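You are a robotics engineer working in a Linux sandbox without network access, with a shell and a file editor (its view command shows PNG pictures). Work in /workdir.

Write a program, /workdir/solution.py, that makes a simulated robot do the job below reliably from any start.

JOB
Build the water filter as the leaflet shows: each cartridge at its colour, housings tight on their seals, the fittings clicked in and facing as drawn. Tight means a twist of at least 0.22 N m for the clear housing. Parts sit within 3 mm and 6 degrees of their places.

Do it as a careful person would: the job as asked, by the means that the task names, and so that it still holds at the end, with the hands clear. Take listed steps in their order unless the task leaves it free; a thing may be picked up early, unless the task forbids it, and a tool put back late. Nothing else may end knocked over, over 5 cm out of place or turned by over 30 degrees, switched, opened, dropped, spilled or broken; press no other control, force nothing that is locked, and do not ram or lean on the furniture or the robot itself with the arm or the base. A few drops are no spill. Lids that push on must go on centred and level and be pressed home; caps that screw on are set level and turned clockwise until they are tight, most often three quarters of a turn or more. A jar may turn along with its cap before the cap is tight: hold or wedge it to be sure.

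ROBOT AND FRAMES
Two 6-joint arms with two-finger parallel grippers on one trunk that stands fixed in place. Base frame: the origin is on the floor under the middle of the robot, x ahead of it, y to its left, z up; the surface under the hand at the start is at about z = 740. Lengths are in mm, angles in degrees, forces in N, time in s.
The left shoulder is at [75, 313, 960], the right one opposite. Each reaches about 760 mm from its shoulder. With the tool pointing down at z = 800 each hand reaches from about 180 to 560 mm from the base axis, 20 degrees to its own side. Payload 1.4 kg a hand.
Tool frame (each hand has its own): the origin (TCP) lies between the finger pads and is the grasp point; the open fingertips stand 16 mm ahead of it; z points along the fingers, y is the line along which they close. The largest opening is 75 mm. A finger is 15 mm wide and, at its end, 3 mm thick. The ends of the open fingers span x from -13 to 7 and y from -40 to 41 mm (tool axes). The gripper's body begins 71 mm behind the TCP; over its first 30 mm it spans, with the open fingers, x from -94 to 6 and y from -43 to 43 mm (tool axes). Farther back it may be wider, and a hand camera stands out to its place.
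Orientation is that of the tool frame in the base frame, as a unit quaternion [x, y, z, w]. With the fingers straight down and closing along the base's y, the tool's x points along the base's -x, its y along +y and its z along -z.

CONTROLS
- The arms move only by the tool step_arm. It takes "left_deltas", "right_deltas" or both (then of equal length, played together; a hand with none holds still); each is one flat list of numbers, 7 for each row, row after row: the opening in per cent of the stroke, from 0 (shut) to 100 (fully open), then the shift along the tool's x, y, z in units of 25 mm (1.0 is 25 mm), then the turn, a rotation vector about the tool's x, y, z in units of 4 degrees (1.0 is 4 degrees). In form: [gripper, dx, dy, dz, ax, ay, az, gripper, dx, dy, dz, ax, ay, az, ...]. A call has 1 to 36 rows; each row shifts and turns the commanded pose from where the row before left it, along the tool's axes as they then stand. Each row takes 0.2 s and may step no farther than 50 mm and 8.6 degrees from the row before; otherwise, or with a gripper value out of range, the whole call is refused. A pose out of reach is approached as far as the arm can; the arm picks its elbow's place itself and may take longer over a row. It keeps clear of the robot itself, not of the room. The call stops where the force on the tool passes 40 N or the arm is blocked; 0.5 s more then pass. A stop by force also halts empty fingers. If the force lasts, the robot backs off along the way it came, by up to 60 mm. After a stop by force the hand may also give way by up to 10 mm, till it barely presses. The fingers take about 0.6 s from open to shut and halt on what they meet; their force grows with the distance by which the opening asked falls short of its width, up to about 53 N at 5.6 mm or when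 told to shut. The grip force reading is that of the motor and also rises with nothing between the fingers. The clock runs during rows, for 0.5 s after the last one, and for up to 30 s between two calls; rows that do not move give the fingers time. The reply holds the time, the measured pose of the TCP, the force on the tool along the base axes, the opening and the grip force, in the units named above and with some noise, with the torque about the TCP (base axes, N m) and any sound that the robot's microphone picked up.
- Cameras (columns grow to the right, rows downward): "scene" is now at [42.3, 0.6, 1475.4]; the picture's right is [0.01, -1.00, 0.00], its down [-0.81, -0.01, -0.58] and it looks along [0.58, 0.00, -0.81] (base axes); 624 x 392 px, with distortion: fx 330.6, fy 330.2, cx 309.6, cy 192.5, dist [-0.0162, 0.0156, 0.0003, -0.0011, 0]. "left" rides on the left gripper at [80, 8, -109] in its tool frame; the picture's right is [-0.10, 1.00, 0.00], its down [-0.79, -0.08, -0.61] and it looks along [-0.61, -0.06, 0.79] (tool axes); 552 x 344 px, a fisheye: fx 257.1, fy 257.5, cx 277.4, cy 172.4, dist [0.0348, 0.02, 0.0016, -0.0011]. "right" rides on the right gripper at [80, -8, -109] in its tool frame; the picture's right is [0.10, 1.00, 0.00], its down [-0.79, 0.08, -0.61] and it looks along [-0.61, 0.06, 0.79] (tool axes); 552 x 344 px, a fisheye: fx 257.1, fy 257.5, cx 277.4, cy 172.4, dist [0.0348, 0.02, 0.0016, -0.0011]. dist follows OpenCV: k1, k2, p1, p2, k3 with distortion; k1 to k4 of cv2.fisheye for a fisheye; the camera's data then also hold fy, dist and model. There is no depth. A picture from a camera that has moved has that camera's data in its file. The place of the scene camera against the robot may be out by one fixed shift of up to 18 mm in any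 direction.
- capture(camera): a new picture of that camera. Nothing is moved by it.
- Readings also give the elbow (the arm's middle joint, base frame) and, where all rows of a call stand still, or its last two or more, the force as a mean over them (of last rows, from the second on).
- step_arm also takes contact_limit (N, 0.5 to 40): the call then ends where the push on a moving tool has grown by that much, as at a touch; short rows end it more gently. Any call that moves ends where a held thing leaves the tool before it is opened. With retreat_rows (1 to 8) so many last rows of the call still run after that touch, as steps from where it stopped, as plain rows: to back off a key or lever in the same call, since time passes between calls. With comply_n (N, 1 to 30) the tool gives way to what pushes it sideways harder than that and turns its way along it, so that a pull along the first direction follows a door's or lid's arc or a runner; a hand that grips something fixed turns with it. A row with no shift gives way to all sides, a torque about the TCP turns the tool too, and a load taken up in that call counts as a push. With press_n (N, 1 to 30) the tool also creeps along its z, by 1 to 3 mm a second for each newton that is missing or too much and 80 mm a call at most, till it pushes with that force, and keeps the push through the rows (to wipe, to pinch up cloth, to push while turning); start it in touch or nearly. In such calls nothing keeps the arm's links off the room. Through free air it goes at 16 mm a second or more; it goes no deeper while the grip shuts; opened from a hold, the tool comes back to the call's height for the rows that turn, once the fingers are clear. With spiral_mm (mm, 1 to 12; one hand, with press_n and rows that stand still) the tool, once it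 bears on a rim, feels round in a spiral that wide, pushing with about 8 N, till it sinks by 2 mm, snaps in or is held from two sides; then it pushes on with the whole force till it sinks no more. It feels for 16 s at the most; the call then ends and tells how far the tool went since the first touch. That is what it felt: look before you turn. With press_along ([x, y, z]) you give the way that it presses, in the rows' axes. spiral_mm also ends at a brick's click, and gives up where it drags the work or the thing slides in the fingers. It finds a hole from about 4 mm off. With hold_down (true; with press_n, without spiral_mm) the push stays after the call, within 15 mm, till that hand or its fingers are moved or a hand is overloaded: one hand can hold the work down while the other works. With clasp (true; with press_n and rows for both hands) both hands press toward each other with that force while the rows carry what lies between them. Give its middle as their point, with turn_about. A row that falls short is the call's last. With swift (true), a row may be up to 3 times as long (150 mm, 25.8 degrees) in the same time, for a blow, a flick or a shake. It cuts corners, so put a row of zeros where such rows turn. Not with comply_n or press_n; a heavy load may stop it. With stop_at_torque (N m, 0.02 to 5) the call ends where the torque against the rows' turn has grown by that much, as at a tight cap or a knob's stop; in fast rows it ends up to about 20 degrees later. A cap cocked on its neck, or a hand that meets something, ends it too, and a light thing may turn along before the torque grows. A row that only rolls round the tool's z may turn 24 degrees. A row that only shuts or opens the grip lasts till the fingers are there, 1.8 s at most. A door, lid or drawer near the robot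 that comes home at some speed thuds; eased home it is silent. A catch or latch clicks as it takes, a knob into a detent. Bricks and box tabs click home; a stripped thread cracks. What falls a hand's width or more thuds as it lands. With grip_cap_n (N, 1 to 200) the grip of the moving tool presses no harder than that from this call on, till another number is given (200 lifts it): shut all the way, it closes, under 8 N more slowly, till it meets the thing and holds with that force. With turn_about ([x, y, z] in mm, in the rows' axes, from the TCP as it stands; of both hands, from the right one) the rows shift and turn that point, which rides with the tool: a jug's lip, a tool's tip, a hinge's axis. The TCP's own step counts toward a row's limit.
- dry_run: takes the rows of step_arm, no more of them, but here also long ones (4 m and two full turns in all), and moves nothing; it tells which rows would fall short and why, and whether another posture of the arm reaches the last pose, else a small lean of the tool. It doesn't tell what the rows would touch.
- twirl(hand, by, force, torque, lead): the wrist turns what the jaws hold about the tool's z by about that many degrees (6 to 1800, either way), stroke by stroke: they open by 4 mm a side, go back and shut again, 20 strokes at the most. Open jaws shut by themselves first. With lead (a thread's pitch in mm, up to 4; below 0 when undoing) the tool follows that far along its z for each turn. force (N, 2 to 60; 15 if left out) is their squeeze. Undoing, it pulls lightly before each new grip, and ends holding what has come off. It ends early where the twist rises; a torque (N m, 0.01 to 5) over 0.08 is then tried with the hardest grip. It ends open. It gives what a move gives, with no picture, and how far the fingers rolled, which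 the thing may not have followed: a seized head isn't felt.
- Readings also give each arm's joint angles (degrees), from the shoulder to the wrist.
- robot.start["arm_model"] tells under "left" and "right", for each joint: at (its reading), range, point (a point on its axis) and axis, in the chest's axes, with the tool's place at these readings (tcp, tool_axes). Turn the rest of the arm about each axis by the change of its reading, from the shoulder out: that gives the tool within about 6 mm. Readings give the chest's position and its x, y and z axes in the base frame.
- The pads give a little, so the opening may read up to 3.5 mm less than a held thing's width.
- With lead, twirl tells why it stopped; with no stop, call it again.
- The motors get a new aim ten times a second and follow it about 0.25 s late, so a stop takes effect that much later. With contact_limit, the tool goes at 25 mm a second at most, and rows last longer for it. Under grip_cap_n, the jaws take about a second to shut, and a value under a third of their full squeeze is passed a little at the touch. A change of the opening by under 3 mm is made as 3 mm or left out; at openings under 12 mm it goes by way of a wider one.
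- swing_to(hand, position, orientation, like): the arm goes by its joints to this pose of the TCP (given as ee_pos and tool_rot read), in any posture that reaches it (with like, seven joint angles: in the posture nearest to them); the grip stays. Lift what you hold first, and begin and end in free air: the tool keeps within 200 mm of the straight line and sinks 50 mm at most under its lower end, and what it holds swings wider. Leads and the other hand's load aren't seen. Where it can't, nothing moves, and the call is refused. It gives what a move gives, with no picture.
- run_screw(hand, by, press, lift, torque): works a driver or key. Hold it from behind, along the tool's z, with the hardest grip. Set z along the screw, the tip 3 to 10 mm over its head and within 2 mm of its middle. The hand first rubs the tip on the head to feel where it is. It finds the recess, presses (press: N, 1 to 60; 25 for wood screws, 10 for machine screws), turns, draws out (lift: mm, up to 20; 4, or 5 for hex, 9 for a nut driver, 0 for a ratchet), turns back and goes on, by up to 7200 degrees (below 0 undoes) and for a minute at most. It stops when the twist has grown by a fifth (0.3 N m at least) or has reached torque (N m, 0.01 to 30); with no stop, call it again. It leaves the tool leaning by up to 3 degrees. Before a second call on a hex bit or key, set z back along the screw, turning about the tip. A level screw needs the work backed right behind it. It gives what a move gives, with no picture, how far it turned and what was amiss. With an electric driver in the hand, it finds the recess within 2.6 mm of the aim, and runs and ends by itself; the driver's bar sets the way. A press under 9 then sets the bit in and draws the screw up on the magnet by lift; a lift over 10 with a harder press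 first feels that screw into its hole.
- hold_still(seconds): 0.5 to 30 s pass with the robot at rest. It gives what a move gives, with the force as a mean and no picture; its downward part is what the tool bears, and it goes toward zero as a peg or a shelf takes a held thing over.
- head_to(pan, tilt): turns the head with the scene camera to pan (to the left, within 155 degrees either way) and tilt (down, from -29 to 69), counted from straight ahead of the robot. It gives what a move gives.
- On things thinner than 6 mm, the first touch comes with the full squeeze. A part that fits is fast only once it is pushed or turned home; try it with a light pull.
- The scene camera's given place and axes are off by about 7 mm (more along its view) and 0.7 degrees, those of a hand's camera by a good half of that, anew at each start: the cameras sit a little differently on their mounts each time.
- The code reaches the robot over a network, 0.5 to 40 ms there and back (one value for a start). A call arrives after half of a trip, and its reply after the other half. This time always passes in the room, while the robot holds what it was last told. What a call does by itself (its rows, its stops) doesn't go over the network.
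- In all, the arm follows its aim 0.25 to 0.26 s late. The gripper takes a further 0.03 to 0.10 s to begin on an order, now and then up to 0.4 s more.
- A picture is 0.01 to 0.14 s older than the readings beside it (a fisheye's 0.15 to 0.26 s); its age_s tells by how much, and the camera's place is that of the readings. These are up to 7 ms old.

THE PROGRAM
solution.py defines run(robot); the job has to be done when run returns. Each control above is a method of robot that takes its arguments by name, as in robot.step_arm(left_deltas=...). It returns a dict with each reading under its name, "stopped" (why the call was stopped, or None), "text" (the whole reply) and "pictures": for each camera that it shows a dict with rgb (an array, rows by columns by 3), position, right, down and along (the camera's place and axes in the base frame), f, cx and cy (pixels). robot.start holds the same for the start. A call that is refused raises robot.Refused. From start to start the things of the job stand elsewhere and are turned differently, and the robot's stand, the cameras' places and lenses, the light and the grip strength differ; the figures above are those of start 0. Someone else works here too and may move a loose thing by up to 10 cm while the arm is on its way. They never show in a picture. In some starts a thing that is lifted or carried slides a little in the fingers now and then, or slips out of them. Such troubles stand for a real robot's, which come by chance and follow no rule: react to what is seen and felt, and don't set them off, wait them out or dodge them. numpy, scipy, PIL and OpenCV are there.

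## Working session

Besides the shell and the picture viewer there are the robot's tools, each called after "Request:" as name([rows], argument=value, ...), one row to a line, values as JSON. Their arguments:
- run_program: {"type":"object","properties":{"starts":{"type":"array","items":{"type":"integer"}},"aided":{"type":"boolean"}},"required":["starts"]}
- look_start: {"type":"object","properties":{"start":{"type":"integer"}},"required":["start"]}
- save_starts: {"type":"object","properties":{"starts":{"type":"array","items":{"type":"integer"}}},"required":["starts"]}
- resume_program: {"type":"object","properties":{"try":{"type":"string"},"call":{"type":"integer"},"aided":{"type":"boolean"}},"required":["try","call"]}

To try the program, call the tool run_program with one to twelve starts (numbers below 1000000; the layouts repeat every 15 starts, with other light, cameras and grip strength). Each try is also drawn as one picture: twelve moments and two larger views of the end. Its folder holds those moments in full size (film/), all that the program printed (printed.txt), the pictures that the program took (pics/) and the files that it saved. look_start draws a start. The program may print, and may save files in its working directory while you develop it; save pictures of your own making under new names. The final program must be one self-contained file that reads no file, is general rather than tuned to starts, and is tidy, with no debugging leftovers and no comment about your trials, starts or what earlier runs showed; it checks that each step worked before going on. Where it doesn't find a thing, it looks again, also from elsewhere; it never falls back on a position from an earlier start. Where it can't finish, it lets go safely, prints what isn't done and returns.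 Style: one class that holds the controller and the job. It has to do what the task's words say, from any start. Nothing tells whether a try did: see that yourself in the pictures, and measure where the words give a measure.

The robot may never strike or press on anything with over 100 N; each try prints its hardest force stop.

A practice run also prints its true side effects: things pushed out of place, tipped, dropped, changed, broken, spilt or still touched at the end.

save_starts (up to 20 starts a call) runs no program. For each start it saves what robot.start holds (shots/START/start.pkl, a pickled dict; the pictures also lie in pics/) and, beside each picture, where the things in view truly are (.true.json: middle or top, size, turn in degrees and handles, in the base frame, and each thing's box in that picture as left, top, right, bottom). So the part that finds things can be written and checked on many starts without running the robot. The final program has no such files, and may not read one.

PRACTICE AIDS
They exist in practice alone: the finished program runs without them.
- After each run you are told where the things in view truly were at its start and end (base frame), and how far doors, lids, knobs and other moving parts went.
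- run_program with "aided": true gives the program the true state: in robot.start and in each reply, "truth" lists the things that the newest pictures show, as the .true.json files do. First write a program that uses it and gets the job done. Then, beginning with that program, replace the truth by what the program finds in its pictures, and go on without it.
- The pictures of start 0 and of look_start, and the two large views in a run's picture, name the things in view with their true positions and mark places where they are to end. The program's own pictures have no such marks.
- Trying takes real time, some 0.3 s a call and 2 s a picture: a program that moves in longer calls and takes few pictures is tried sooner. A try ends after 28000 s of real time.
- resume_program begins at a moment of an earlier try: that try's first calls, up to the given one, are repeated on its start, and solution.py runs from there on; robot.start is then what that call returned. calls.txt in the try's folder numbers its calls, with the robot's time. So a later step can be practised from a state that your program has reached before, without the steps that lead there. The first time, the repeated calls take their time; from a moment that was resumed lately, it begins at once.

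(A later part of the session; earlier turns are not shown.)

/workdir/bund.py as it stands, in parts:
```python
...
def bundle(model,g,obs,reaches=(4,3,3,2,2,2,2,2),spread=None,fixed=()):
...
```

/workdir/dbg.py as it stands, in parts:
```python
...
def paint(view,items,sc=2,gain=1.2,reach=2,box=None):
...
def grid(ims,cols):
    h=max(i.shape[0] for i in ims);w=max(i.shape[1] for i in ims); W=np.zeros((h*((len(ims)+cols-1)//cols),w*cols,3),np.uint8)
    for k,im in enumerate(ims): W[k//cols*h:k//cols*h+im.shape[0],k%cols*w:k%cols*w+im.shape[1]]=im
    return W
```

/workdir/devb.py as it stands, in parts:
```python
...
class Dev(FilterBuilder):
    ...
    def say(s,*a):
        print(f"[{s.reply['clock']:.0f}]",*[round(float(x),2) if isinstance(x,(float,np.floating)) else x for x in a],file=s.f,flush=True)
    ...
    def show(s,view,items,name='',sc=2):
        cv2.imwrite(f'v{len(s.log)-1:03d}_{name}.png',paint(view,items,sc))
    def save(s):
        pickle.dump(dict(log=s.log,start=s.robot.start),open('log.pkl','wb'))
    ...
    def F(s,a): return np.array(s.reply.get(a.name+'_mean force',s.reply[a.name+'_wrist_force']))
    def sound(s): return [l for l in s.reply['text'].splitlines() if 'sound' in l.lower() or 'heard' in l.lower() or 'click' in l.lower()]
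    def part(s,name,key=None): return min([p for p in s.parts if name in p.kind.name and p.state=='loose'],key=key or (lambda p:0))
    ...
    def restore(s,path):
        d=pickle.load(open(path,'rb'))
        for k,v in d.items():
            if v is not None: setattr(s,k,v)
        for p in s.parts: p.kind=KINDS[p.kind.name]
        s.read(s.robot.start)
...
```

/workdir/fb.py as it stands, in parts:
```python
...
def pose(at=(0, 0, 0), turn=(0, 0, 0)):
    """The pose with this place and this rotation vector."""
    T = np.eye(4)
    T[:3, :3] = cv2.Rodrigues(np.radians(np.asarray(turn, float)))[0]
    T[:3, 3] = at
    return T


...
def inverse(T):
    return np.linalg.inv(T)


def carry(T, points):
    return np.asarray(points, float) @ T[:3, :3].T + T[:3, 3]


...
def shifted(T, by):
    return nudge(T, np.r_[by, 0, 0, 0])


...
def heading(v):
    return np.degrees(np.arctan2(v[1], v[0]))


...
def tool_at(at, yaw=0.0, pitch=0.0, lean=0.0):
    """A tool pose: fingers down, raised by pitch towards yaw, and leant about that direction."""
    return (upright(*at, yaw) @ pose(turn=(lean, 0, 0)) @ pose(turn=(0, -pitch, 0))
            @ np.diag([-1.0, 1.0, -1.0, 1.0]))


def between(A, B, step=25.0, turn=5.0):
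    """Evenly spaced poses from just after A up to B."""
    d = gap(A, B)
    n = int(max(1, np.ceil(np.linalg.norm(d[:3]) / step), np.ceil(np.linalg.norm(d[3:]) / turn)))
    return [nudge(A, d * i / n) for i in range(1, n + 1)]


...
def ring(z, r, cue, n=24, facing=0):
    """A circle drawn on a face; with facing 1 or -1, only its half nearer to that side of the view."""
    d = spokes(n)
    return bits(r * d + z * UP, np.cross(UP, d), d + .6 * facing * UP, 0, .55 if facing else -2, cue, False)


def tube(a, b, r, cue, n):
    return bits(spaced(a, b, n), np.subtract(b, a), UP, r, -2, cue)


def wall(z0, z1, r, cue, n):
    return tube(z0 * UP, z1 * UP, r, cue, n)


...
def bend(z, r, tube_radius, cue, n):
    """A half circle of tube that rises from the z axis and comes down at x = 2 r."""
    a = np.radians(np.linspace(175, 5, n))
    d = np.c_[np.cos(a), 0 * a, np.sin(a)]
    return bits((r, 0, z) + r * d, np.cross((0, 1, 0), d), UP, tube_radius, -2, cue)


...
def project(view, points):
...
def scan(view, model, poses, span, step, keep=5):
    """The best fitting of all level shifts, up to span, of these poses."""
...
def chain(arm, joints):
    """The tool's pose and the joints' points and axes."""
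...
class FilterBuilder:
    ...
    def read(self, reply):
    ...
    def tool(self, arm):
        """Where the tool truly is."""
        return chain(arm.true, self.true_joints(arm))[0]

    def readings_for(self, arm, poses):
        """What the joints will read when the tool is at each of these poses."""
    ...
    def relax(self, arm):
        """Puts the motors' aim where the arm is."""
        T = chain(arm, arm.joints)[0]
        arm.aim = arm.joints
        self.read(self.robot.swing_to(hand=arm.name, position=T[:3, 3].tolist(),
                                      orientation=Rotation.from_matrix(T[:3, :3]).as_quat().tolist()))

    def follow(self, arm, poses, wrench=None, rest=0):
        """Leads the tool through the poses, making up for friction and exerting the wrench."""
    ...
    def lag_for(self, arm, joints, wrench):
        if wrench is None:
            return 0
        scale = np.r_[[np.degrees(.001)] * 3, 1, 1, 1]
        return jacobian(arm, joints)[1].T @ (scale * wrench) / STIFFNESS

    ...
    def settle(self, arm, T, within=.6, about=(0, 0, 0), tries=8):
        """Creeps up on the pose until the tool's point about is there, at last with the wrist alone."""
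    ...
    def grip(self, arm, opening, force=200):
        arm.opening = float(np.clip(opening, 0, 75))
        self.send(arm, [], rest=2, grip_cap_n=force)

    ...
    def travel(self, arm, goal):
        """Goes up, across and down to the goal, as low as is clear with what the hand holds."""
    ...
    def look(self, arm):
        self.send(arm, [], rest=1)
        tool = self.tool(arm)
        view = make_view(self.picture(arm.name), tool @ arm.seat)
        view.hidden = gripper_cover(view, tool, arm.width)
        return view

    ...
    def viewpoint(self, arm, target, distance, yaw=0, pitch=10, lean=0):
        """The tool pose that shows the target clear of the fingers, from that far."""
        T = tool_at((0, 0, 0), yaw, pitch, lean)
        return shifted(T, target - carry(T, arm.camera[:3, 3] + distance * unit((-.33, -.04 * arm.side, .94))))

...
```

View /workdir/tmp/m.png

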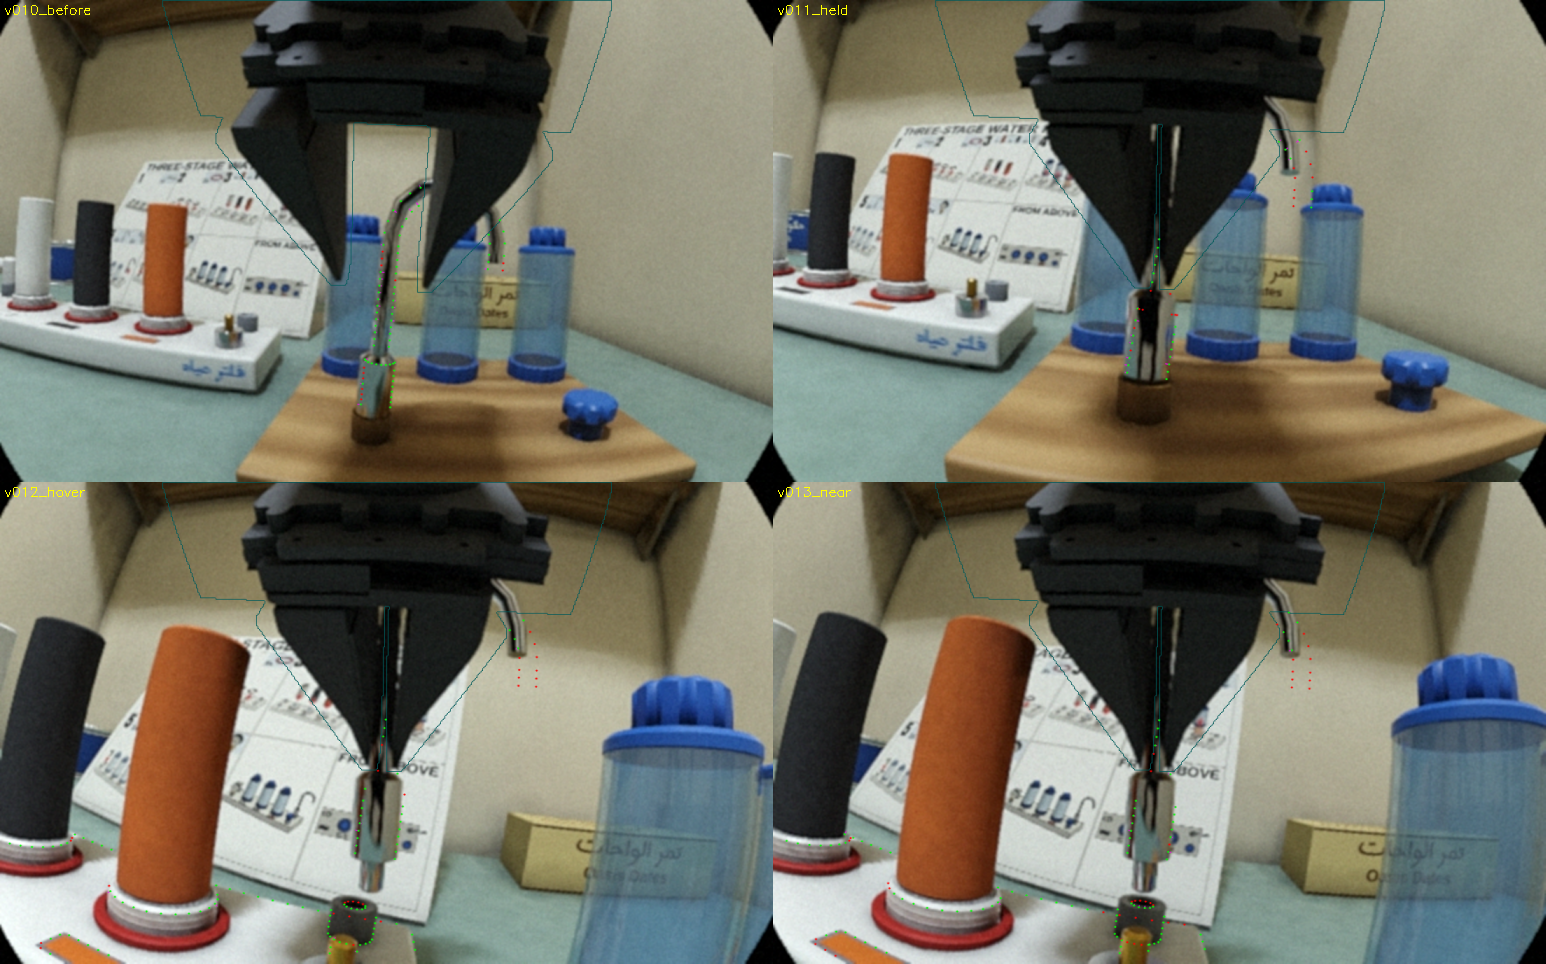

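```bash
cd /workdir && cat bund.py; python3 - <<'EOF'
import json,glob
for s in (0,1,7):
    t=json.load(open(glob.glob(f'shots/{s}/pics/*scene.true.json')[0]))
    t=t if isinstance(t,list) else t['things']
    for x in t:
        if any(k in x['name'] for k in ('spout','wheel','housing board')): print(x)
EOF
ls runs/014_start7/*.pkl runs/016_start7/*.pkl; cat t17.py | head -40
```

```text
from dbg import *
def bundle(model,g,obs,reaches=(4,3,3,2,2,2,2,2),spread=None,fixed=()):
    "obs: list of [views,T]; g dict; per-obs pose refit with spread, Schur-free alternation"
    g=dict(g); keys=[k for k in g if k not in fixed]
    for reach in reaches:
        M=model(Record(**g)); dM=[model(Record(**{**g,k:g[k]+1e-3})) for k in keys]
        dM=[d if d.shape==M.shape else None for d in dM]
        H=np.eye(len(keys))*.5; b=np.zeros(len(keys)); sh=[]
        for o in obs:
            if len(o)<3: o.append(o[1].copy())
            f=fit(o[0],M,o[1],spread,(reach,),o[2]); o[1]=f.pose; sh.append(f.share); A=[];B=[];O=[];W=[]
            for v in o[0]:
                m=measure(v,M,o[1],reach)
                if len(m.rows)<3: continue
                B.append(np.stack([np.sum((project(v,contour(v,d[m.rows],o[1])[0])-m.pixels)*m.out,1)/1e-3 if d is not None else 0*m.offset for d in dM],1))
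                A.append(m.slopes);O.append(m.offset);W.append(m.weight/(1+(m.offset/(.45*reach))**2)**2)
            if not A: continue
            A,B,O,W=map(np.concatenate,(A,B,O,W)); Pr=.5*np.diag(np.asarray(spread,float)**-2)
            Hi=np.linalg.inv(A.T@(A*W[:,None])+Pr); AB=A.T@(B*W[:,None])
            H+=B.T@(B*W[:,None])-AB.T@Hi@AB; b+=B.T@(W*O)-AB.T@Hi@(A.T@(W*O)+Pr@gap(o[1],o[2]))
        for k,d in zip(keys,np.clip(np.linalg.solve(H,b),-1.5,1.5)): g[k]+=d
    print({k:round(float(x),2) for k,x in g.items()},'share',np.round(np.mean(sh),2))
    return g
{'name': 'swan-neck spout', 'centre': [408.0, -258.0, 827.0], 'size': [71.0, 19.0, 148.0], 'yaw': -94.0, 'tilt': 3, 'foot_top_z': [752.0, 902.0], 'box': [404, 217, 450, 250]}
{'name': 'tap wheel', 'centre': [402.0, -359.0, 764.0], 'size': [34.0, 34.0, 25.0], 'yaw': -94.0, 'tilt': 0, 'foot_top_z': [752.0, 777.0], 'box': [455, 241, 471, 256]}
{'name': 'housing board', 'centre': [466.0, -293.0, 754.0], 'size': [240.0, 220.0, 28.0], 'yaw': -94.0, 'tilt': 0, 'foot_top_z': [740.0, 768.0], 'box': [377, 193, 485, 274]}
{'name': 'swan-neck spout', 'centre': [403.0, -325.0, 827.0], 'size': [71.0, 19.0, 148.0], 'yaw': -83.0, 'tilt': 3, 'foot_top_z': [752.0, 902.0], 'box': [417, 201, 452, 221]}
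{'name': 'tap wheel', 'centre': [416.0, -426.0, 764.0], 'size': [34.0, 34.0, 25.0], 'yaw': -83.0, 'tilt': 0, 'foot_top_z': [752.0, 777.0], 'box': [450, 216, 463, 226]}
{'name': 'housing board', 'centre': [466.0, -349.0, 754.0], 'size': [240.0, 220.0, 28.0], 'yaw': -83.0, 'tilt': 0, 'foot_top_z': [740.0, 768.0], 'box': [386, 179, 474, 243]}
{'name': 'swan-neck spout', 'centre': [413.0, -306.0, 827.0], 'size': [71.0, 19.0, 148.0], 'yaw': -92.0, 'tilt': 3, 'foot_top_z': [752.0, 902.0], 'box': [383, 165, 419, 193]}
{'name': 'tap wheel', 'centre': [409.0, -407.0, 764.0], 'size': [34.0, 34.0, 25.0], 'yaw': -92.0, 'tilt': 0, 'foot_top_z': [752.0, 777.0], 'box': [421, 184, 433, 195]}
{'name': 'housing board', 'centre': [472.0, -339.0, 754.0], 'size': [240.0, 220.0, 28.0], 'yaw': -92.0, 'tilt': 0, 'foot_top_z': [740.0, 768.0], 'box': [358, 151, 444, 210]}
runs/014_start7/log.pkl
runs/014_start7/views.pkl
runs/016_start7/ck_cal.pkl
runs/016_start7/ck_seals.pkl
runs/016_start7/log.pkl
from dbg import *
import time,sys
views,things,TR=pickle.load(open('runs/014_start7/views.pkl','rb'))
TRN={'seal':'red seal','white cartridge':'sediment cartridge','black cartridge':'carbon cartridge','orange cartridge':'mineral cartridge','housing':'clear housing','spout':'swan-neck spout','elbow':'inlet elbow','gauge':'pressure gauge','wheel':'tap wheel'}
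for n,k in KINDS.items():
    t=time.time(); V=views[k.hand]; B=things[k.hand]; T=shifted(B,k.rest*UP)
    G=[]
    for v in (V[1],V[3]):
        G+=scan(v,k.model,[nudge(T,(0,0,0,0,0,y)) for y in ((0,) if k.round else (-15,0,15))],170,2.5,8)
    F=[fit(V,k.model,g,(4,4,2,.5,.5,.01 if k.round else 8),(4,3,2,2)) for g in G]; F.sort(key=lambda f:-f.share); out=[]
    for f in F:
        if all(np.linalg.norm(gap(f.pose,o.pose)[:2])>12 for o in out): out.append(f)
    print(n.ljust(17),round(time.time()-t,1),*[f'{carry(inverse(B),f.pose[:3,3]).round(1)} {heading((inverse(B)@f.pose)[:3,0]):.0f} {f.share:.2f} |' for f in out[:5]])
```

```bash
cd /workdir && cat > solution.py <<'EOF'
import sys; sys.path.insert(0,'/workdir')
from devb import *
def run(robot):
    d=Dev(robot); d.restore('/workdir/runs/016_start7/ck_cal.pkl'); d.robot.n=81
    V={}
    try:
        for name,h,views in (('spout',70,((190,0,25),(190,30,30),(190,-35,30),(170,0,55),(170,30,55),(170,-35,55),(230,0,-5))),('wheel',12,((150,0,0),(150,0,25),(160,30,30),(160,-35,30),(170,0,42))),
                             ('elbow',25,((150,0,0),(150,0,25),(160,35,30),(160,-30,30))),('gauge',35,((160,0,0),(150,0,25),(160,35,30),(160,-30,30)))):
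            p=d.part(name); a=d.arms[p.kind.hand]
            for dist,yaw,pitch in views:
                try: d.travel(a,d.viewpoint(a,carry(p.pose,(25 if name=='spout' else 0,0,h)),dist,yaw,pitch))
                except Trouble as e: d.say(name,dist,yaw,pitch,e); continue
                v=d.look(a); V.setdefault(name,[]).append(v); d.show(v,[],name,1)
        d.say([t for t in d.truth])
        pickle.dump((V,d.parts,d.things),open('views.pkl','wb'))
    except Exception: d.say(traceback.format_exc())
    finally: d.save()
EOF
```

```text
(no output)
```

Request:
resume_program(try="016_start7", call=81, aided=true)

```text
start 7: the program ran to its end; ended at 185 s after 97 calls; force stops 0; side effects: none; picture: runs/026_start7/film.png
truly, at the start (base frame, mm): filter base middle [513.0, 5.0, 770.0], turned -84.0 degrees; red seal middle [355.0, 423.0, 762.0], turned -87.0 degrees; sediment cartridge middle [543.0, 349.0, 802.0], turned -87.0 degrees; red seal middle [360.0, 340.0, 762.0], turned -87.0 degrees; carbon cartridge middle [548.0, 265.0, 802.0], turned -87.0 degrees; red seal middle [364.0, 256.0, 762.0], turned -87.0 degrees; mineral cartridge middle [539.0, 433.0, 802.0], turned -87.0 degrees; clear housing middle [535.0, -257.0, 819.0], turned -92.0 degrees; clear housing middle [532.0, -341.0, 819.0], turned -92.0 degrees; clear housing middle [529.0, -425.0, 819.0], turned -92.0 degrees; inlet elbow middle [448.0, 403.0, 776.0], turned -87.0 degrees; pressure gauge middle [454.0, 294.0, 787.0], turned -87.0 degrees; swan-neck spout middle [413.0, -306.0, 827.0], turned -92.0 degrees; tap wheel middle [409.0, -407.0, 764.0], turned -92.0 degrees; housing board middle [472.0, -339.0, 754.0], turned -92.0 degrees;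 cartridge board middle [451.0, 344.0, 754.0], turned -87.0 degrees
truly, at the end (base frame, mm): filter base middle [513.0, 5.0, 770.0], turned -84.0 degrees; red seal middle [355.0, 423.0, 762.0], turned -87.0 degrees; sediment cartridge middle [544.0, 349.0, 802.0], turned -87.0 degrees; red seal middle [360.0, 340.0, 762.0], turned -87.0 degrees; carbon cartridge middle [548.0, 265.0, 802.0], turned -87.0 degrees; red seal middle [364.0, 256.0, 762.0], turned -87.0 degrees; mineral cartridge middle [541.0, 434.0, 802.0], turned -88.0 degrees; clear housing middle [535.0, -257.0, 819.0], turned -92.0 degrees; clear housing middle [532.0, -341.0, 819.0], turned -93.0 degrees; clear housing middle [533.0, -424.0, 819.0], turned -91.0 degrees; inlet elbow middle [448.0, 403.0, 776.0], turned -87.0 degrees; pressure gauge middle [454.0, 294.0, 787.0], turned -87.0 degrees; swan-neck spout middle [410.0, -305.0, 827.0], turned -98.0 degrees; tap wheel middle [410.0, -407.0, 764.0], turned -92.0 degrees; cartridge board middle [451.0, 344.0, 754.0], turned -87.0 degrees; housing board middle [472.0, -339.0, 754.0], turned -92.0 degrees
```

```bash
cd /workdir && cat runs/026_start7/out.txt | cut -c1-1200; cat > t23.py <<'EOF'
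from dbg import *
V,parts,things=pickle.load(open('runs/026_start7/views.pkl','rb'))
ims=[]
p=[p for p in parts if p.kind.name=='spout'][0]
for v in V['spout']:
    c=project(v,carry(p.pose,(28,0,72)))
    im=cv2.getRectSubPix(v.lens['rgb'][...,::-1].copy(),(130,250),(float(round(c[0])),float(round(c[1]))))
    ims.append(cv2.resize(im,None,fx=2.5,fy=2.5,interpolation=cv2.INTER_CUBIC)[::-1,::-1])
cv2.imwrite('tmp/m.png',grid(ims,4))
EOF
python3 t23.py
```

```text
[185] [{'name': 'filter base', 'centre': [513.0, 5.0, 770.0], 'size': [380.0, 110.0, 60.0], 'yaw': -84.0, 'tilt': 0, 'foot_top_z': [740.0, 800.0]}, {'name': 'red seal', 'centre': [355.0, 423.0, 762.0], 'size': [56.0, 56.0, 4.0], 'yaw': -87.0, 'tilt': 0, 'foot_top_z': [760.0, 764.0]}, {'name': 'sediment cartridge', 'centre': [544.0, 349.0, 802.0], 'size': [38.0, 36.0, 100.0], 'yaw': -87.0, 'tilt': 0, 'foot_top_z': [752.0, 852.0]}, {'name': 'red seal', 'centre': [360.0, 340.0, 762.0], 'size': [56.0, 56.0, 4.0], 'yaw': -87.0, 'tilt': 0, 'foot_top_z': [760.0, 764.0]}, {'name': 'carbon cartridge', 'centre': [548.0, 265.0, 802.0], 'size': [38.0, 36.0, 100.0], 'yaw': -87.0, 'tilt': 0, 'foot_top_z': [752.0, 852.0]}, {'name': 'red seal', 'centre': [364.0, 256.0, 762.0], 'size': [56.0, 56.0, 4.0], 'yaw': -87.0, 'tilt': 0, 'foot_top_z': [760.0, 764.0]}, {'name': 'mineral cartridge', 'centre': [541.0, 434.0, 802.0], 'size': [38.0, 36.0, 100.0], 'yaw': -88.0, 'tilt': 0, 'foot_top_z': [752.0, 852.0]}, {'name': 'clear housing', 'centre': [535.0, -257.0, 819.0], 'size': [55.0, 55.0, 134.0], 'yaw': -92.0, 'tilt': 0, 'foot_top_z': [752.0, 886.0]}, {'name': 'clear housing', 'centre': [532.0, -341.0, 
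```

View /workdir/tmp/m.png

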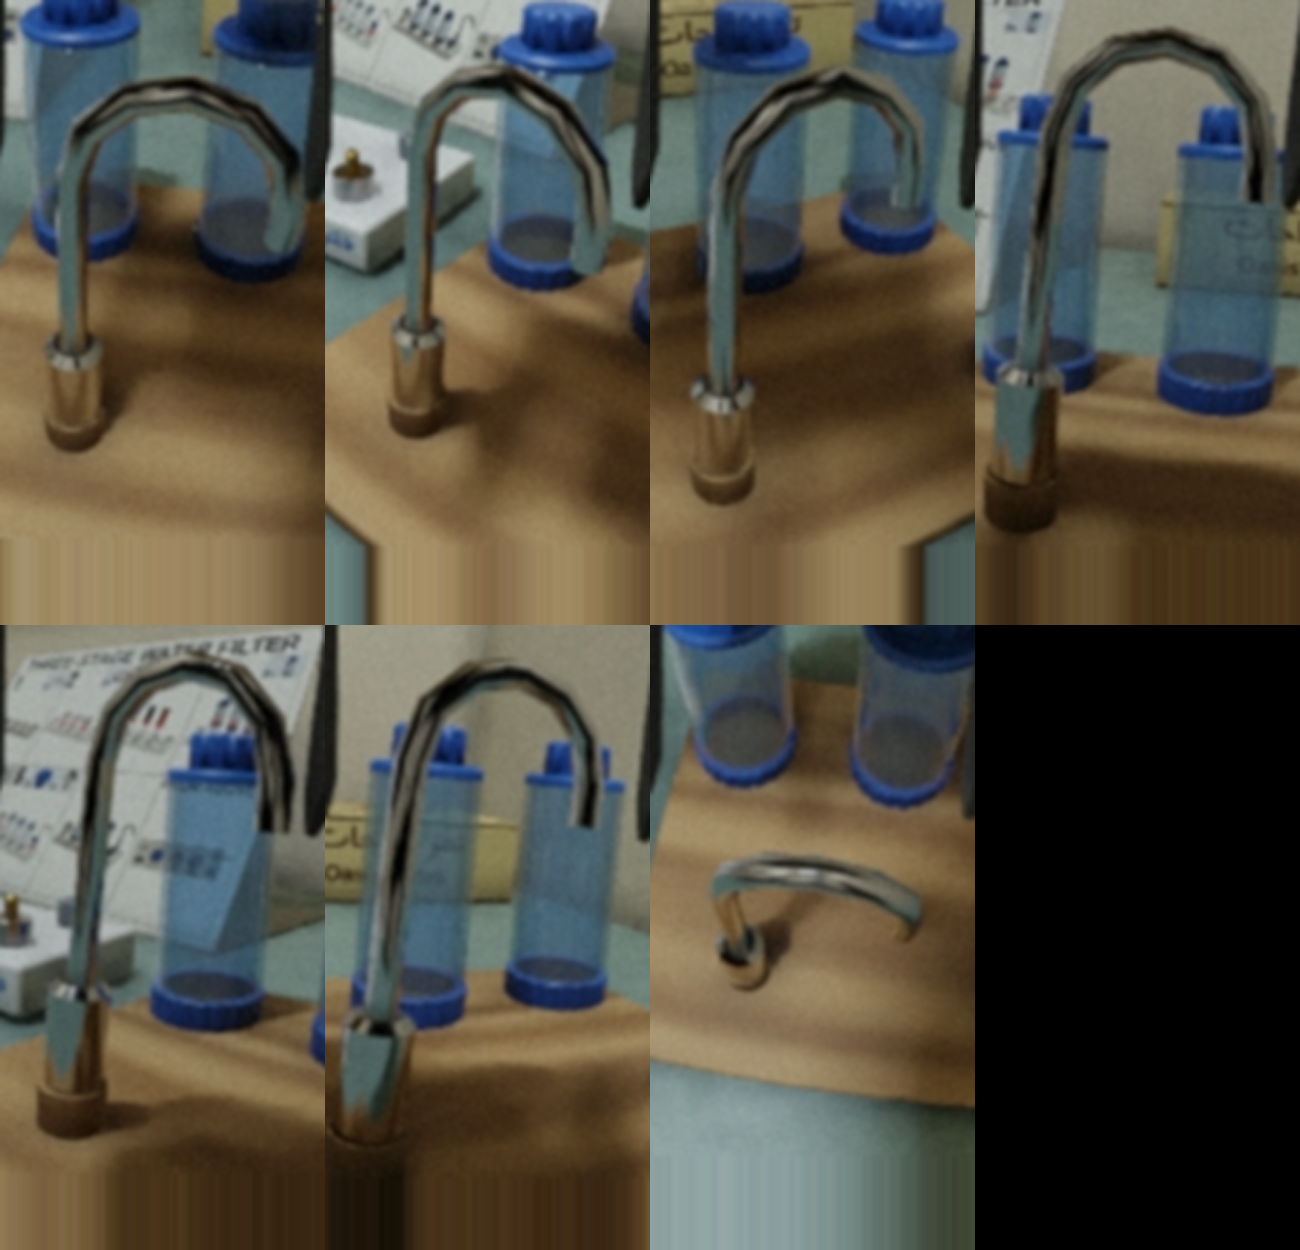

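```bash
cd /workdir && cat > t24.py <<'EOF'
from bund import *
V,parts,things=pickle.load(open('runs/026_start7/views.pkl','rb'))
def polybend(z,r,t,n=8):
    a=np.radians(np.linspace(180,0,n+1)); P=np.c_[r+r*np.cos(a),0*a,z+r*np.sin(a)]
    return np.concatenate([tube(p,q,t,'any',2) for p,q in zip(P,P[1:])])
def M(g): return np.r_[wall(18,41,g.rb,'any',8),ring(g.zt,g.rb,'any',20,-1),wall(52,110,g.rt,'any',16),bend(g.za,g.ra,g.rt,'any',18),tube((2*g.ra,0,g.ze+1),(2*g.ra,0,g.ze+12),g.rt,'any',3),
    put(pose((2*g.ra,0,0)),rim(g.ze,g.rt,-1,'any',10)),
    put(pose(turn=(0,-3,0)),rim(g.z0,g.rh,-1,'dark',24),wall(2,14,g.rh,'any',4),ring(g.zh,g.rh,'dark',20,-1))]
B=things['right']; T=B@pose((-60,-60,12),(0,3,0))
g=dict(rb=9,zt=45,rt=4.2,za=115,ra=28.8,ze=102,rh=10,z0=0,zh=16)
vs=V['spout'][:6]
obs=[[[v],T.copy()] for v in vs]
for o in obs:
    o[1]=max((fit(o[0],M(Record(**g)),G,(2,2,2,.7,.7,1),(4,3,2),T) for G in scan(o[0][0],M(Record(**g)),[T],6,1,4)),key=lambda f:f.hits).pose; o.append(T)
g=bundle(M,g,obs,spread=(1.5,1.5,1.5,.5,.5,1))
for o in obs: print(gap(T,o[1]))
ims=[paint(o[0][0],[(M(Record(**g)),o[1])],2.5,box=640)[:,140:-140] for o in obs]
cv2.imwrite('tmp/m.png',grid(ims,3))
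EOF
python3 t24.py
```

```text
{'rb': 9.25, 'zt': 47.42, 'rt': 3.84, 'za': 116.69, 'ra': 28.48, 'ze': 105.66, 'rh': 10.56, 'z0': -0.3, 'zh': 16.69} share 0.56
[-0.79 -0.06 -0.78 -0.1  -0.26 -0.67]
[-0.99  0.66 -0.31 -0.46 -0.13 -0.27]
[ 0.56 -0.27 -0.87 -0.41 -0.35 -0.12]
[ 0.27  0.15  2.25 -0.05  0.22  0.19]
[-0.95  1.06  1.55 -0.62  0.09 -0.44]
[-0.44 -1.22  1.26 -1.15  0.46 -0.28]
```

View /workdir/tmp/m.png

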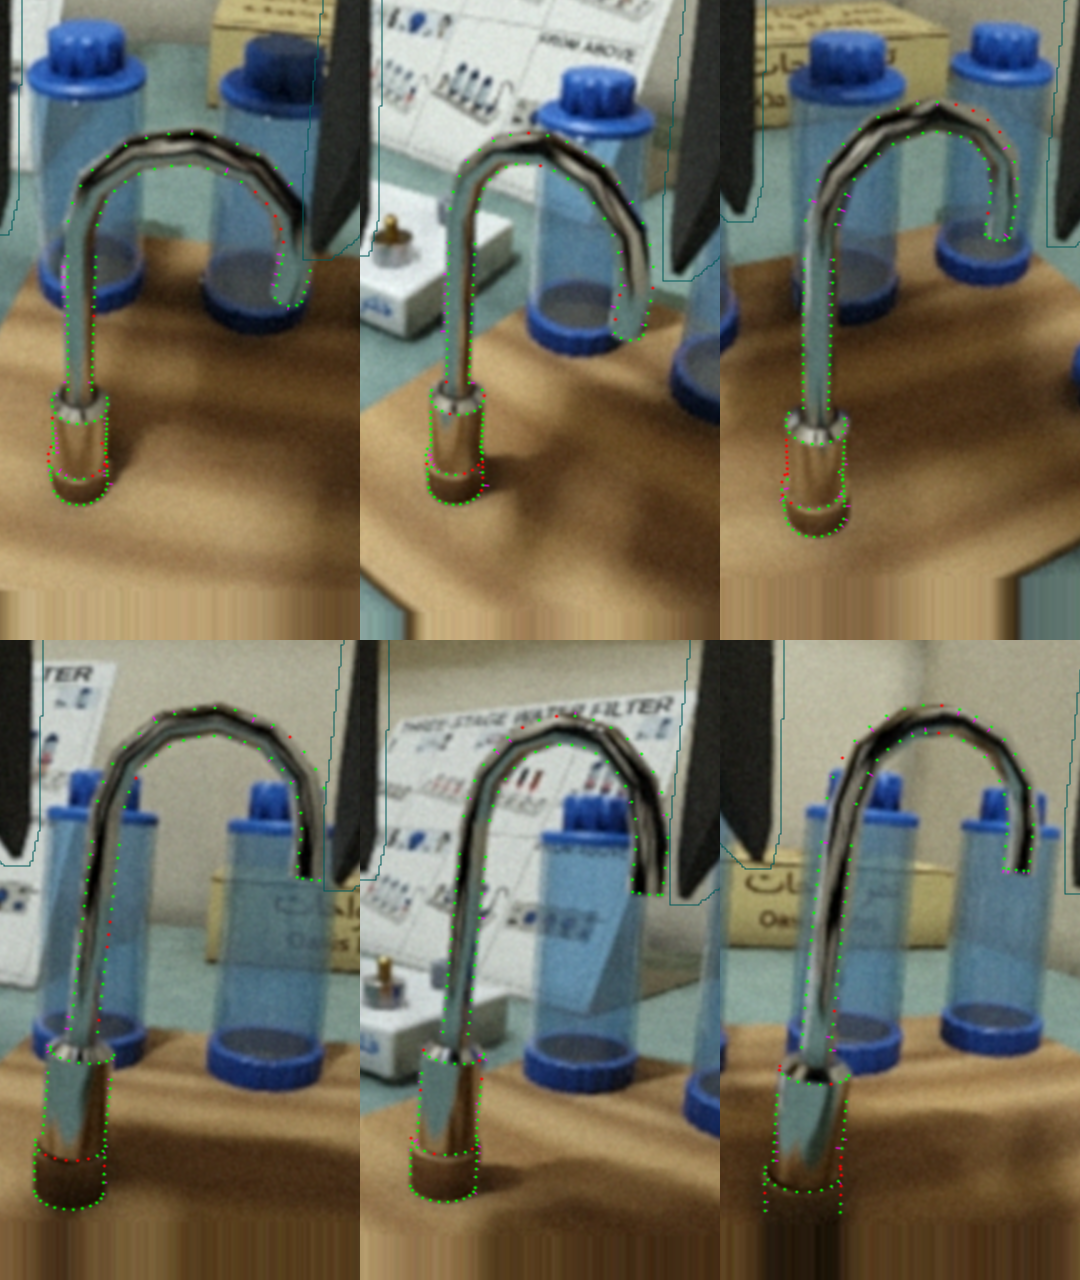

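```bash
cd /workdir && cat > t25.py <<'EOF'
from bund import *
V,parts,things=pickle.load(open('runs/026_start7/views.pkl','rb'))
ims=[]
for name in ('wheel','elbow','gauge'):
    p=[p for p in parts if p.kind.name==name][0]
    for v in V[name][-4:]:
        f=fit([v],p.kind.model,p.pose,(2,2,2,.5,.5,.01 if p.kind.round else 3))
        print(name,f.share.round(2),gap(p.pose,f.pose),carry(inverse(things[p.kind.hand]),f.pose[:3,3]))
        ims.append(paint(v,[(p.kind.model,f.pose)],4,box=340 if name=='wheel' else 400)[:, :400][:,(0 if name=='wheel' else 30):][:,:340])
cv2.imwrite('tmp/m.png',grid(ims,4))
EOF
python3 t25.py
```

```text
wheel 0.65 [-0.52 -0.33  1.52 -0.   -0.05 -0.  ] [ 71.23 -62.7   14.38]
wheel 0.7 [-0.46 -0.64  1.16  0.02 -0.12  0.  ] [ 71.53 -62.62  14.01]
wheel 0.6 [-0.31 -0.11  1.84 -0.04 -0.17  0.  ] [ 70.99 -62.49  14.69]
wheel 0.69 [-0.33 -0.01  2.37  0.08 -0.2   0.  ] [ 70.89 -62.52  15.22]
elbow 0.72 [-1.59 -0.58 -0.47 -0.1  -0.18  0.43] [-50.27  -3.12  13.82]
elbow 0.79 [-0.87  0.25  0.88 -0.01 -0.12  1.31] [-51.09  -2.37  15.18]
elbow 0.66 [-0.71 -0.5   0.93 -0.03 -0.01  1.36] [-50.33  -2.23  15.23]
elbow 0.68 [-0.89 -0.53  1.44  0.14  0.01  2.55] [-50.31  -2.41  15.74]
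gauge 0.81 [-2.88  0.38  0.8  -0.03  0.19  0.41] [49.7  -4.34 14.3 ]
gauge 0.74 [-1.99  1.    1.15 -0.15 -0.14  0.65] [49.11 -3.43 14.65]
gauge 0.81 [-1.5   0.29  1.12 -0.16 -0.2   0.51] [49.84 -2.96 14.61]
gauge 0.78 [-1.66  0.62  1.26  0.02 -0.17  0.68] [49.5  -3.11 14.75]
```

View /workdir/tmp/m.png

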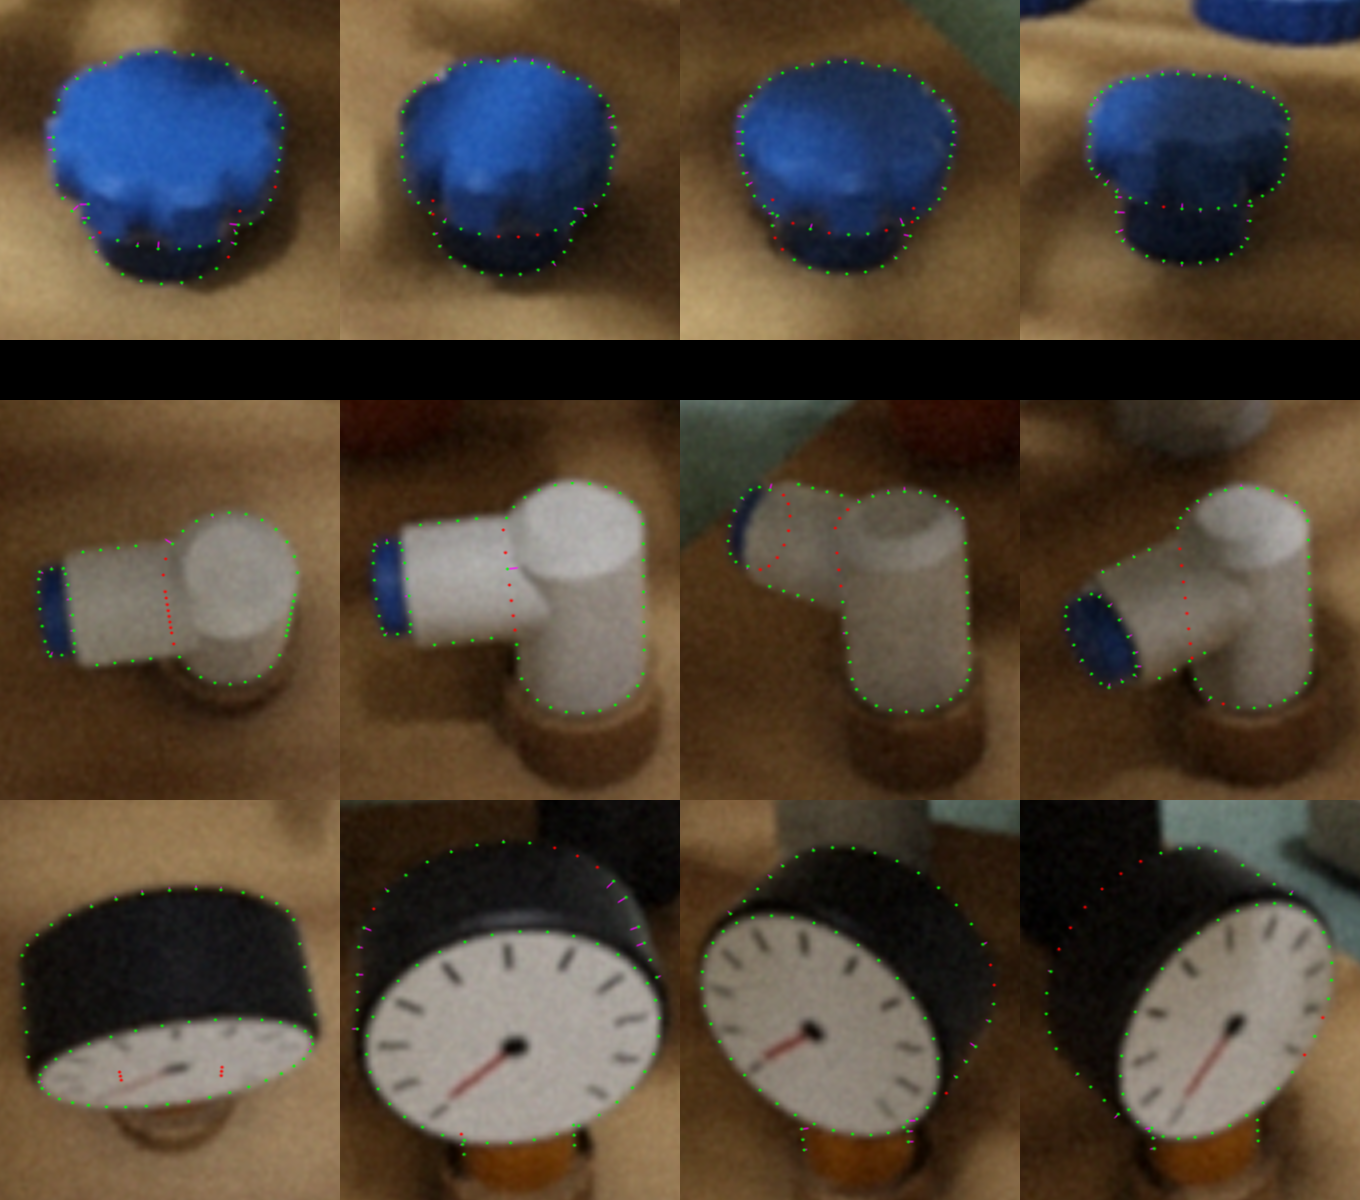

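```bash
cd /workdir && cat > solution.py <<'EOF'
import sys; sys.path.insert(0,'/workdir')
from devb import *
def run(robot):
    d=Dev(robot); d.restore('/workdir/runs/020_start7/ck_s8.pkl'); d.robot.n=447
    try:
        a=d.arms['right']; way=d.extra['way']; p=a.held; d.tag='screw'; c=d.extra['c']
        def st():
            T=d.reply.get('truth') or d.truth
            return [(t['centre'],t['yaw'],t['tilt']) for t in T if t['name'] in('clear housing','filter base') and abs(t['centre'][1])<150]
        def rep(*t): d.say(*t,round(heading(d.tool(a)[:3,1])-90-ahead,1),d.F(a),d.M(a),a.width,st(),d.sound(),d.reply['stopped'])
        ahead=heading(c-a.points[0])
        H=lambda yaw: tool_at(c,yaw,45)@pose((0,0,-9))
        def stroke(y0,y1,step,**o):
            aims=[];last=a.joints;way=np.zeros(6)
            for j in d.readings_for(a,[H(ahead+v) for v in np.arange(y0-step,y1-.1,-step)]):
                way=np.clip(way+(j-last)/.15,-1,1); aims.append(j+FRICTION*way+d.lag_for(a,j,np.array([0,0,-3,0,0,0]))); last=j
            rows,last=[],chain(a,a.aim)[0]
            for aim in aims:
                for T in between(last,chain(a,aim)[0],45,8):
                    s=gap(np.eye(4),inverse(last)@T); rows.append([a.opening/.75,*s[:3]/25,*s[3:]/4]); a.aim,last=aim,T
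            d.read(d.robot.step_arm(right_deltas=np.ravel(rows).tolist(),**o)); rep('stroke')
        for k in range(3):
            stroke(40,-40,4,stop_at_torque=.3)
            if d.reply['stopped']: break
            d.follow(a,[d.tool(a)]); d.grip(a,55)
            d.follow(a,[shifted(H(ahead+v),5*UP) for v in np.linspace(-40,40,14)]); d.settle(a,H(ahead+40),1,(0,0,9),3); d.grip(a,0); rep('shut')
        d.say(d.reply['text'][:300])
        d.read(d.robot.hold_still(seconds=.5)); rep('held')
        d.relax(a); rep('relaxed')
        T=d.tool(a)
        for m in (.2,.4,.6,.8,1.0,1.3,1.6,2):
            for i in range(2): d.follow(a,[d.tool(a)],np.array([0,0,-3,0,0,-m]),rest=2); rep('twist',m)
        d.relax(a); rep('relaxed'); d.grip(a,55); rep('open')
    except Exception: d.say(traceback.format_exc())
    finally: d.save()
EOF
```

```text
(no output)
```

Request:
resume_program(try="020_start7", call=447, aided=true)

```text
start 7: the program ran to its end; ended at 595 s after 29 calls; force stops 0; side effects: none; picture: runs/027_start7/film.png
truly, at the start (base frame, mm): filter base middle [513.0, 5.0, 770.0], turned -84.0 degrees; red seal middle [355.0, 423.0, 762.0], turned -87.0 degrees; sediment cartridge middle [543.0, 349.0, 802.0], turned -87.0 degrees; red seal middle [360.0, 340.0, 762.0], turned -87.0 degrees; carbon cartridge middle [548.0, 265.0, 802.0], turned -87.0 degrees; red seal middle [364.0, 256.0, 762.0], turned -87.0 degrees; mineral cartridge middle [539.0, 433.0, 802.0], turned -87.0 degrees; clear housing middle [535.0, -257.0, 819.0], turned -92.0 degrees; clear housing middle [532.0, -341.0, 819.0], turned -92.0 degrees; clear housing middle [529.0, -425.0, 819.0], turned -92.0 degrees; inlet elbow middle [448.0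, 403.0, 776.0], turned -87.0 degrees; pressure gauge middle [454.0, 294.0, 787.0], turned -87.0 degrees; swan-neck spout middle [413.0, -306.0, 827.0], turned -92.0 degrees; tap wheel middle [409.0, -407.0, 764.0], turned -92.0 degrees; housing board middle [472.0, -339.0, 754.0], turned -92.0 degrees; cartridge board middle [451.0, 344.0, 754.0], turned -87.0 degrees
truly, at the end (base frame, mm): filter base middle [513.0, 5.0, 770.0], turned -84.0 degrees; red seal middle [505.0, 89.0, 774.0], turned -135.0 degrees; sediment cartridge middle [504.0, 89.0, 836.0], turned -118.0 degrees; red seal middle [513.0, 4.0, 774.0], turned -128.0 degrees; carbon cartridge middle [513.0, 4.0, 836.0], turned -116.0 degrees; red seal middle [521.0, -80.0, 774.0], turned -117.0 degrees; mineral cartridge middle [521.0, -80.0, 836.0], turned -142.0 degrees; clear housing middle [505.0, 89.0, 843.0], turned -58.0 degrees; clear housing middle [532.0, -341.0, 819.0], turned -92.0 degrees; clear housing middle [529.0, -425.0, 819.0], turned -92.0 degrees; inlet elbow middle [448.0, 403.0, 776.0], turned -87.0 degrees; pressure gauge middle [454.0, 294.0, 787.0], turned -87.0 degrees; swan-neck spout middle [413.0, -306.0, 827.0], turned -92.0 degrees; tap wheel middle [409.0, -407.0, 764.0], turned -92.0 degrees; filter leaflet middle [776.0, 7.0, 873.0], turned -96.0 degrees; cartridge board middle [452.0, 344.0, 754.0], turned -87.0 degrees
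```

```bash
cd /workdir && cat runs/027_start7/out.txt | sed 's/np.float64//g; s/, (\[513.0, 5.0, 770.0\], -84.0, 0)//; s/(\[513.0, 5.0, 770.0\], -84.0, 0), //' | cut -c1-330
```

```text
[561] stroke -38.8 [ 0.4 -1.3  0.7] [-0.16 -0.1  -0.01] 32.7 [([505.0, 89.0, 844.0], -31.0, 0)] [] None
[570] shut 39.3 [ 1.74  0.62 -0.2 ] [0.06 0.28 0.07] 33.0 [([505.0, 89.0, 844.0], -32.0, 0)] [] None
[573] stroke 13.8 [-1.3 -1.3 -0.2] [ 0.22  0.06 -0.07] 33.0 [([505.0, 89.0, 843.0], -56.0, 0)] [] stopped in row 9 (right hand): the torque grew by the amount asked; the commanded pose is now the measured one
[573] clock: 573.4
left_ee_pos: [255.9, 445.1, 977.0]
left_tool_rot: [0.004, 1.0, -0.018, -0.013]
left_wrist_force: [0.4, -1.0, 0.3]
left_wrist_torque: [-0.01, -0.02, -0.01]
left_width: 60.1
left_finger_force: 0.0
left_joint angles: [-31.7, 3.9, 0.0, 101.6, 76.9, 89.0, -32.1]
left_elbow: [91.9, 320.2, 122
[574] held 13.8 [-0.94 -0.87  0.1 ] [ 0.11  0.07 -0.05] 33.0 [([505.0, 89.0, 843.0], -56.0, 0)] [] None
[575] relaxed 13.6 [ 1.1  0.3 -0.6] [0.04 0.11 0.  ] 33.0 [([505.0, 89.0, 843.0], -56.0, 0)] [] None
[576] twist 0.2 13.4 [1.97 1.2  4.65] [0.05 0.16 0.17] 33.0 [([505.0, 89.0, 843.0], -56.0, 0)] [] None
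[577] twist 0.2 13.3 [1.39 1.08 5.27] [0.02 0.15 0.12] 33.0 [([505.0, 89.0, 843.0], -56.0, 0)] [] None
[578] twist 0.4 13.2 [1.45 1.39 4.58] [-0.03  0.05  0.25] 33.0 [([505.0, 89.0, 843.0], -56.0, 0)] [] None
[580] twist 0.4 13.1 [-0.59 -0.05  3.33] [ 0.01 -0.02  0.18] 33.0 [([505.0, 89.0, 843.0], -56.0, 0)] [] None
[581] twist 0.6 13.0 [-0.85  0.62  2.03] [-0.06 -0.09  0.34] 33.0 [([505.0, 89.0, 843.0], -56.0, 0)] [] None
[582] twist 0.6 13.0 [-0.7   0.57  2.68] [-0.08 -0.13  0.25] 33.0 [([505.0, 89.0, 843.0], -56.0, 0)] [] None
[583] twist 0.8 12.8 [-0.16  2.07  3.17] [-0.12 -0.19  0.34] 33.0 [([505.0, 89.0, 843.0], -56.0, 0)] [] None
[584] twist 0.8 12.7 [-1.59  0.51  3.15] [-0.1  -0.24  0.42] 33.0 [([505.0, 89.0, 843.0], -56.0, 0)] [] None
[585] twist 1.0 12.4 [-0.82  1.63  3.4 ] [-0.19 -0.24  0.45] 32.9 [([505.0, 89.0, 843.0], -57.0, 0)] [] None
[586] twist 1.0 12.2 [-0.92  1.39  2.9 ] [-0.17 -0.28  0.53] 32.9 [([505.0, 89.0, 843.0], -57.0, 0)] [] None
[588] twist 1.3 11.0 [-2.49  0.43  1.81] [ 0.   -0.25  0.65] 32.9 [([505.0, 89.0, 843.0], -57.0, 0)] [] None
[589] twist 1.3 9.8 [-2.63  1.45  1.9 ] [-0.16 -0.36  0.57] 32.9 [([505.0, 89.0, 843.0], -57.0, 0)] [] None
[590] twist 1.6 7.5 [-4.34  0.1   3.06] [-0.08 -0.45  0.6 ] 32.9 [([505.0, 89.0, 843.0], -57.0, 0)] [] None
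[591] twist 1.6 5.3 [-4.98 -0.52  5.61] [-0.18 -0.45  0.59] 32.9 [([505.0, 89.0, 843.0], -57.0, 0)] [] None
[592] twist 2 2.3 [-5.56  0.05  5.67] [-0.3  -0.46  0.73] 32.9 [([505.0, 89.0, 843.0], -57.0, 0)] [] None
[593] twist 2 -0.2 [-4.15  0.8   3.62] [-0.16 -0.43  0.93] 32.9 [([505.0, 89.0, 843.0], -58.0, 0)] [] None
[594] relaxed 0.3 [-1.5 -0.7  1.1] [-0.08 -0.17  0.02] 32.9 [([505.0, 89.0, 843.0], -58.0, 0)] [] None
[595] open 0.4 [-0.5   0.05  0.49] [0.01 0.03 0.03] 54.8 [([505.0, 89.0, 843.0], -58.0, 0)] [] None
```

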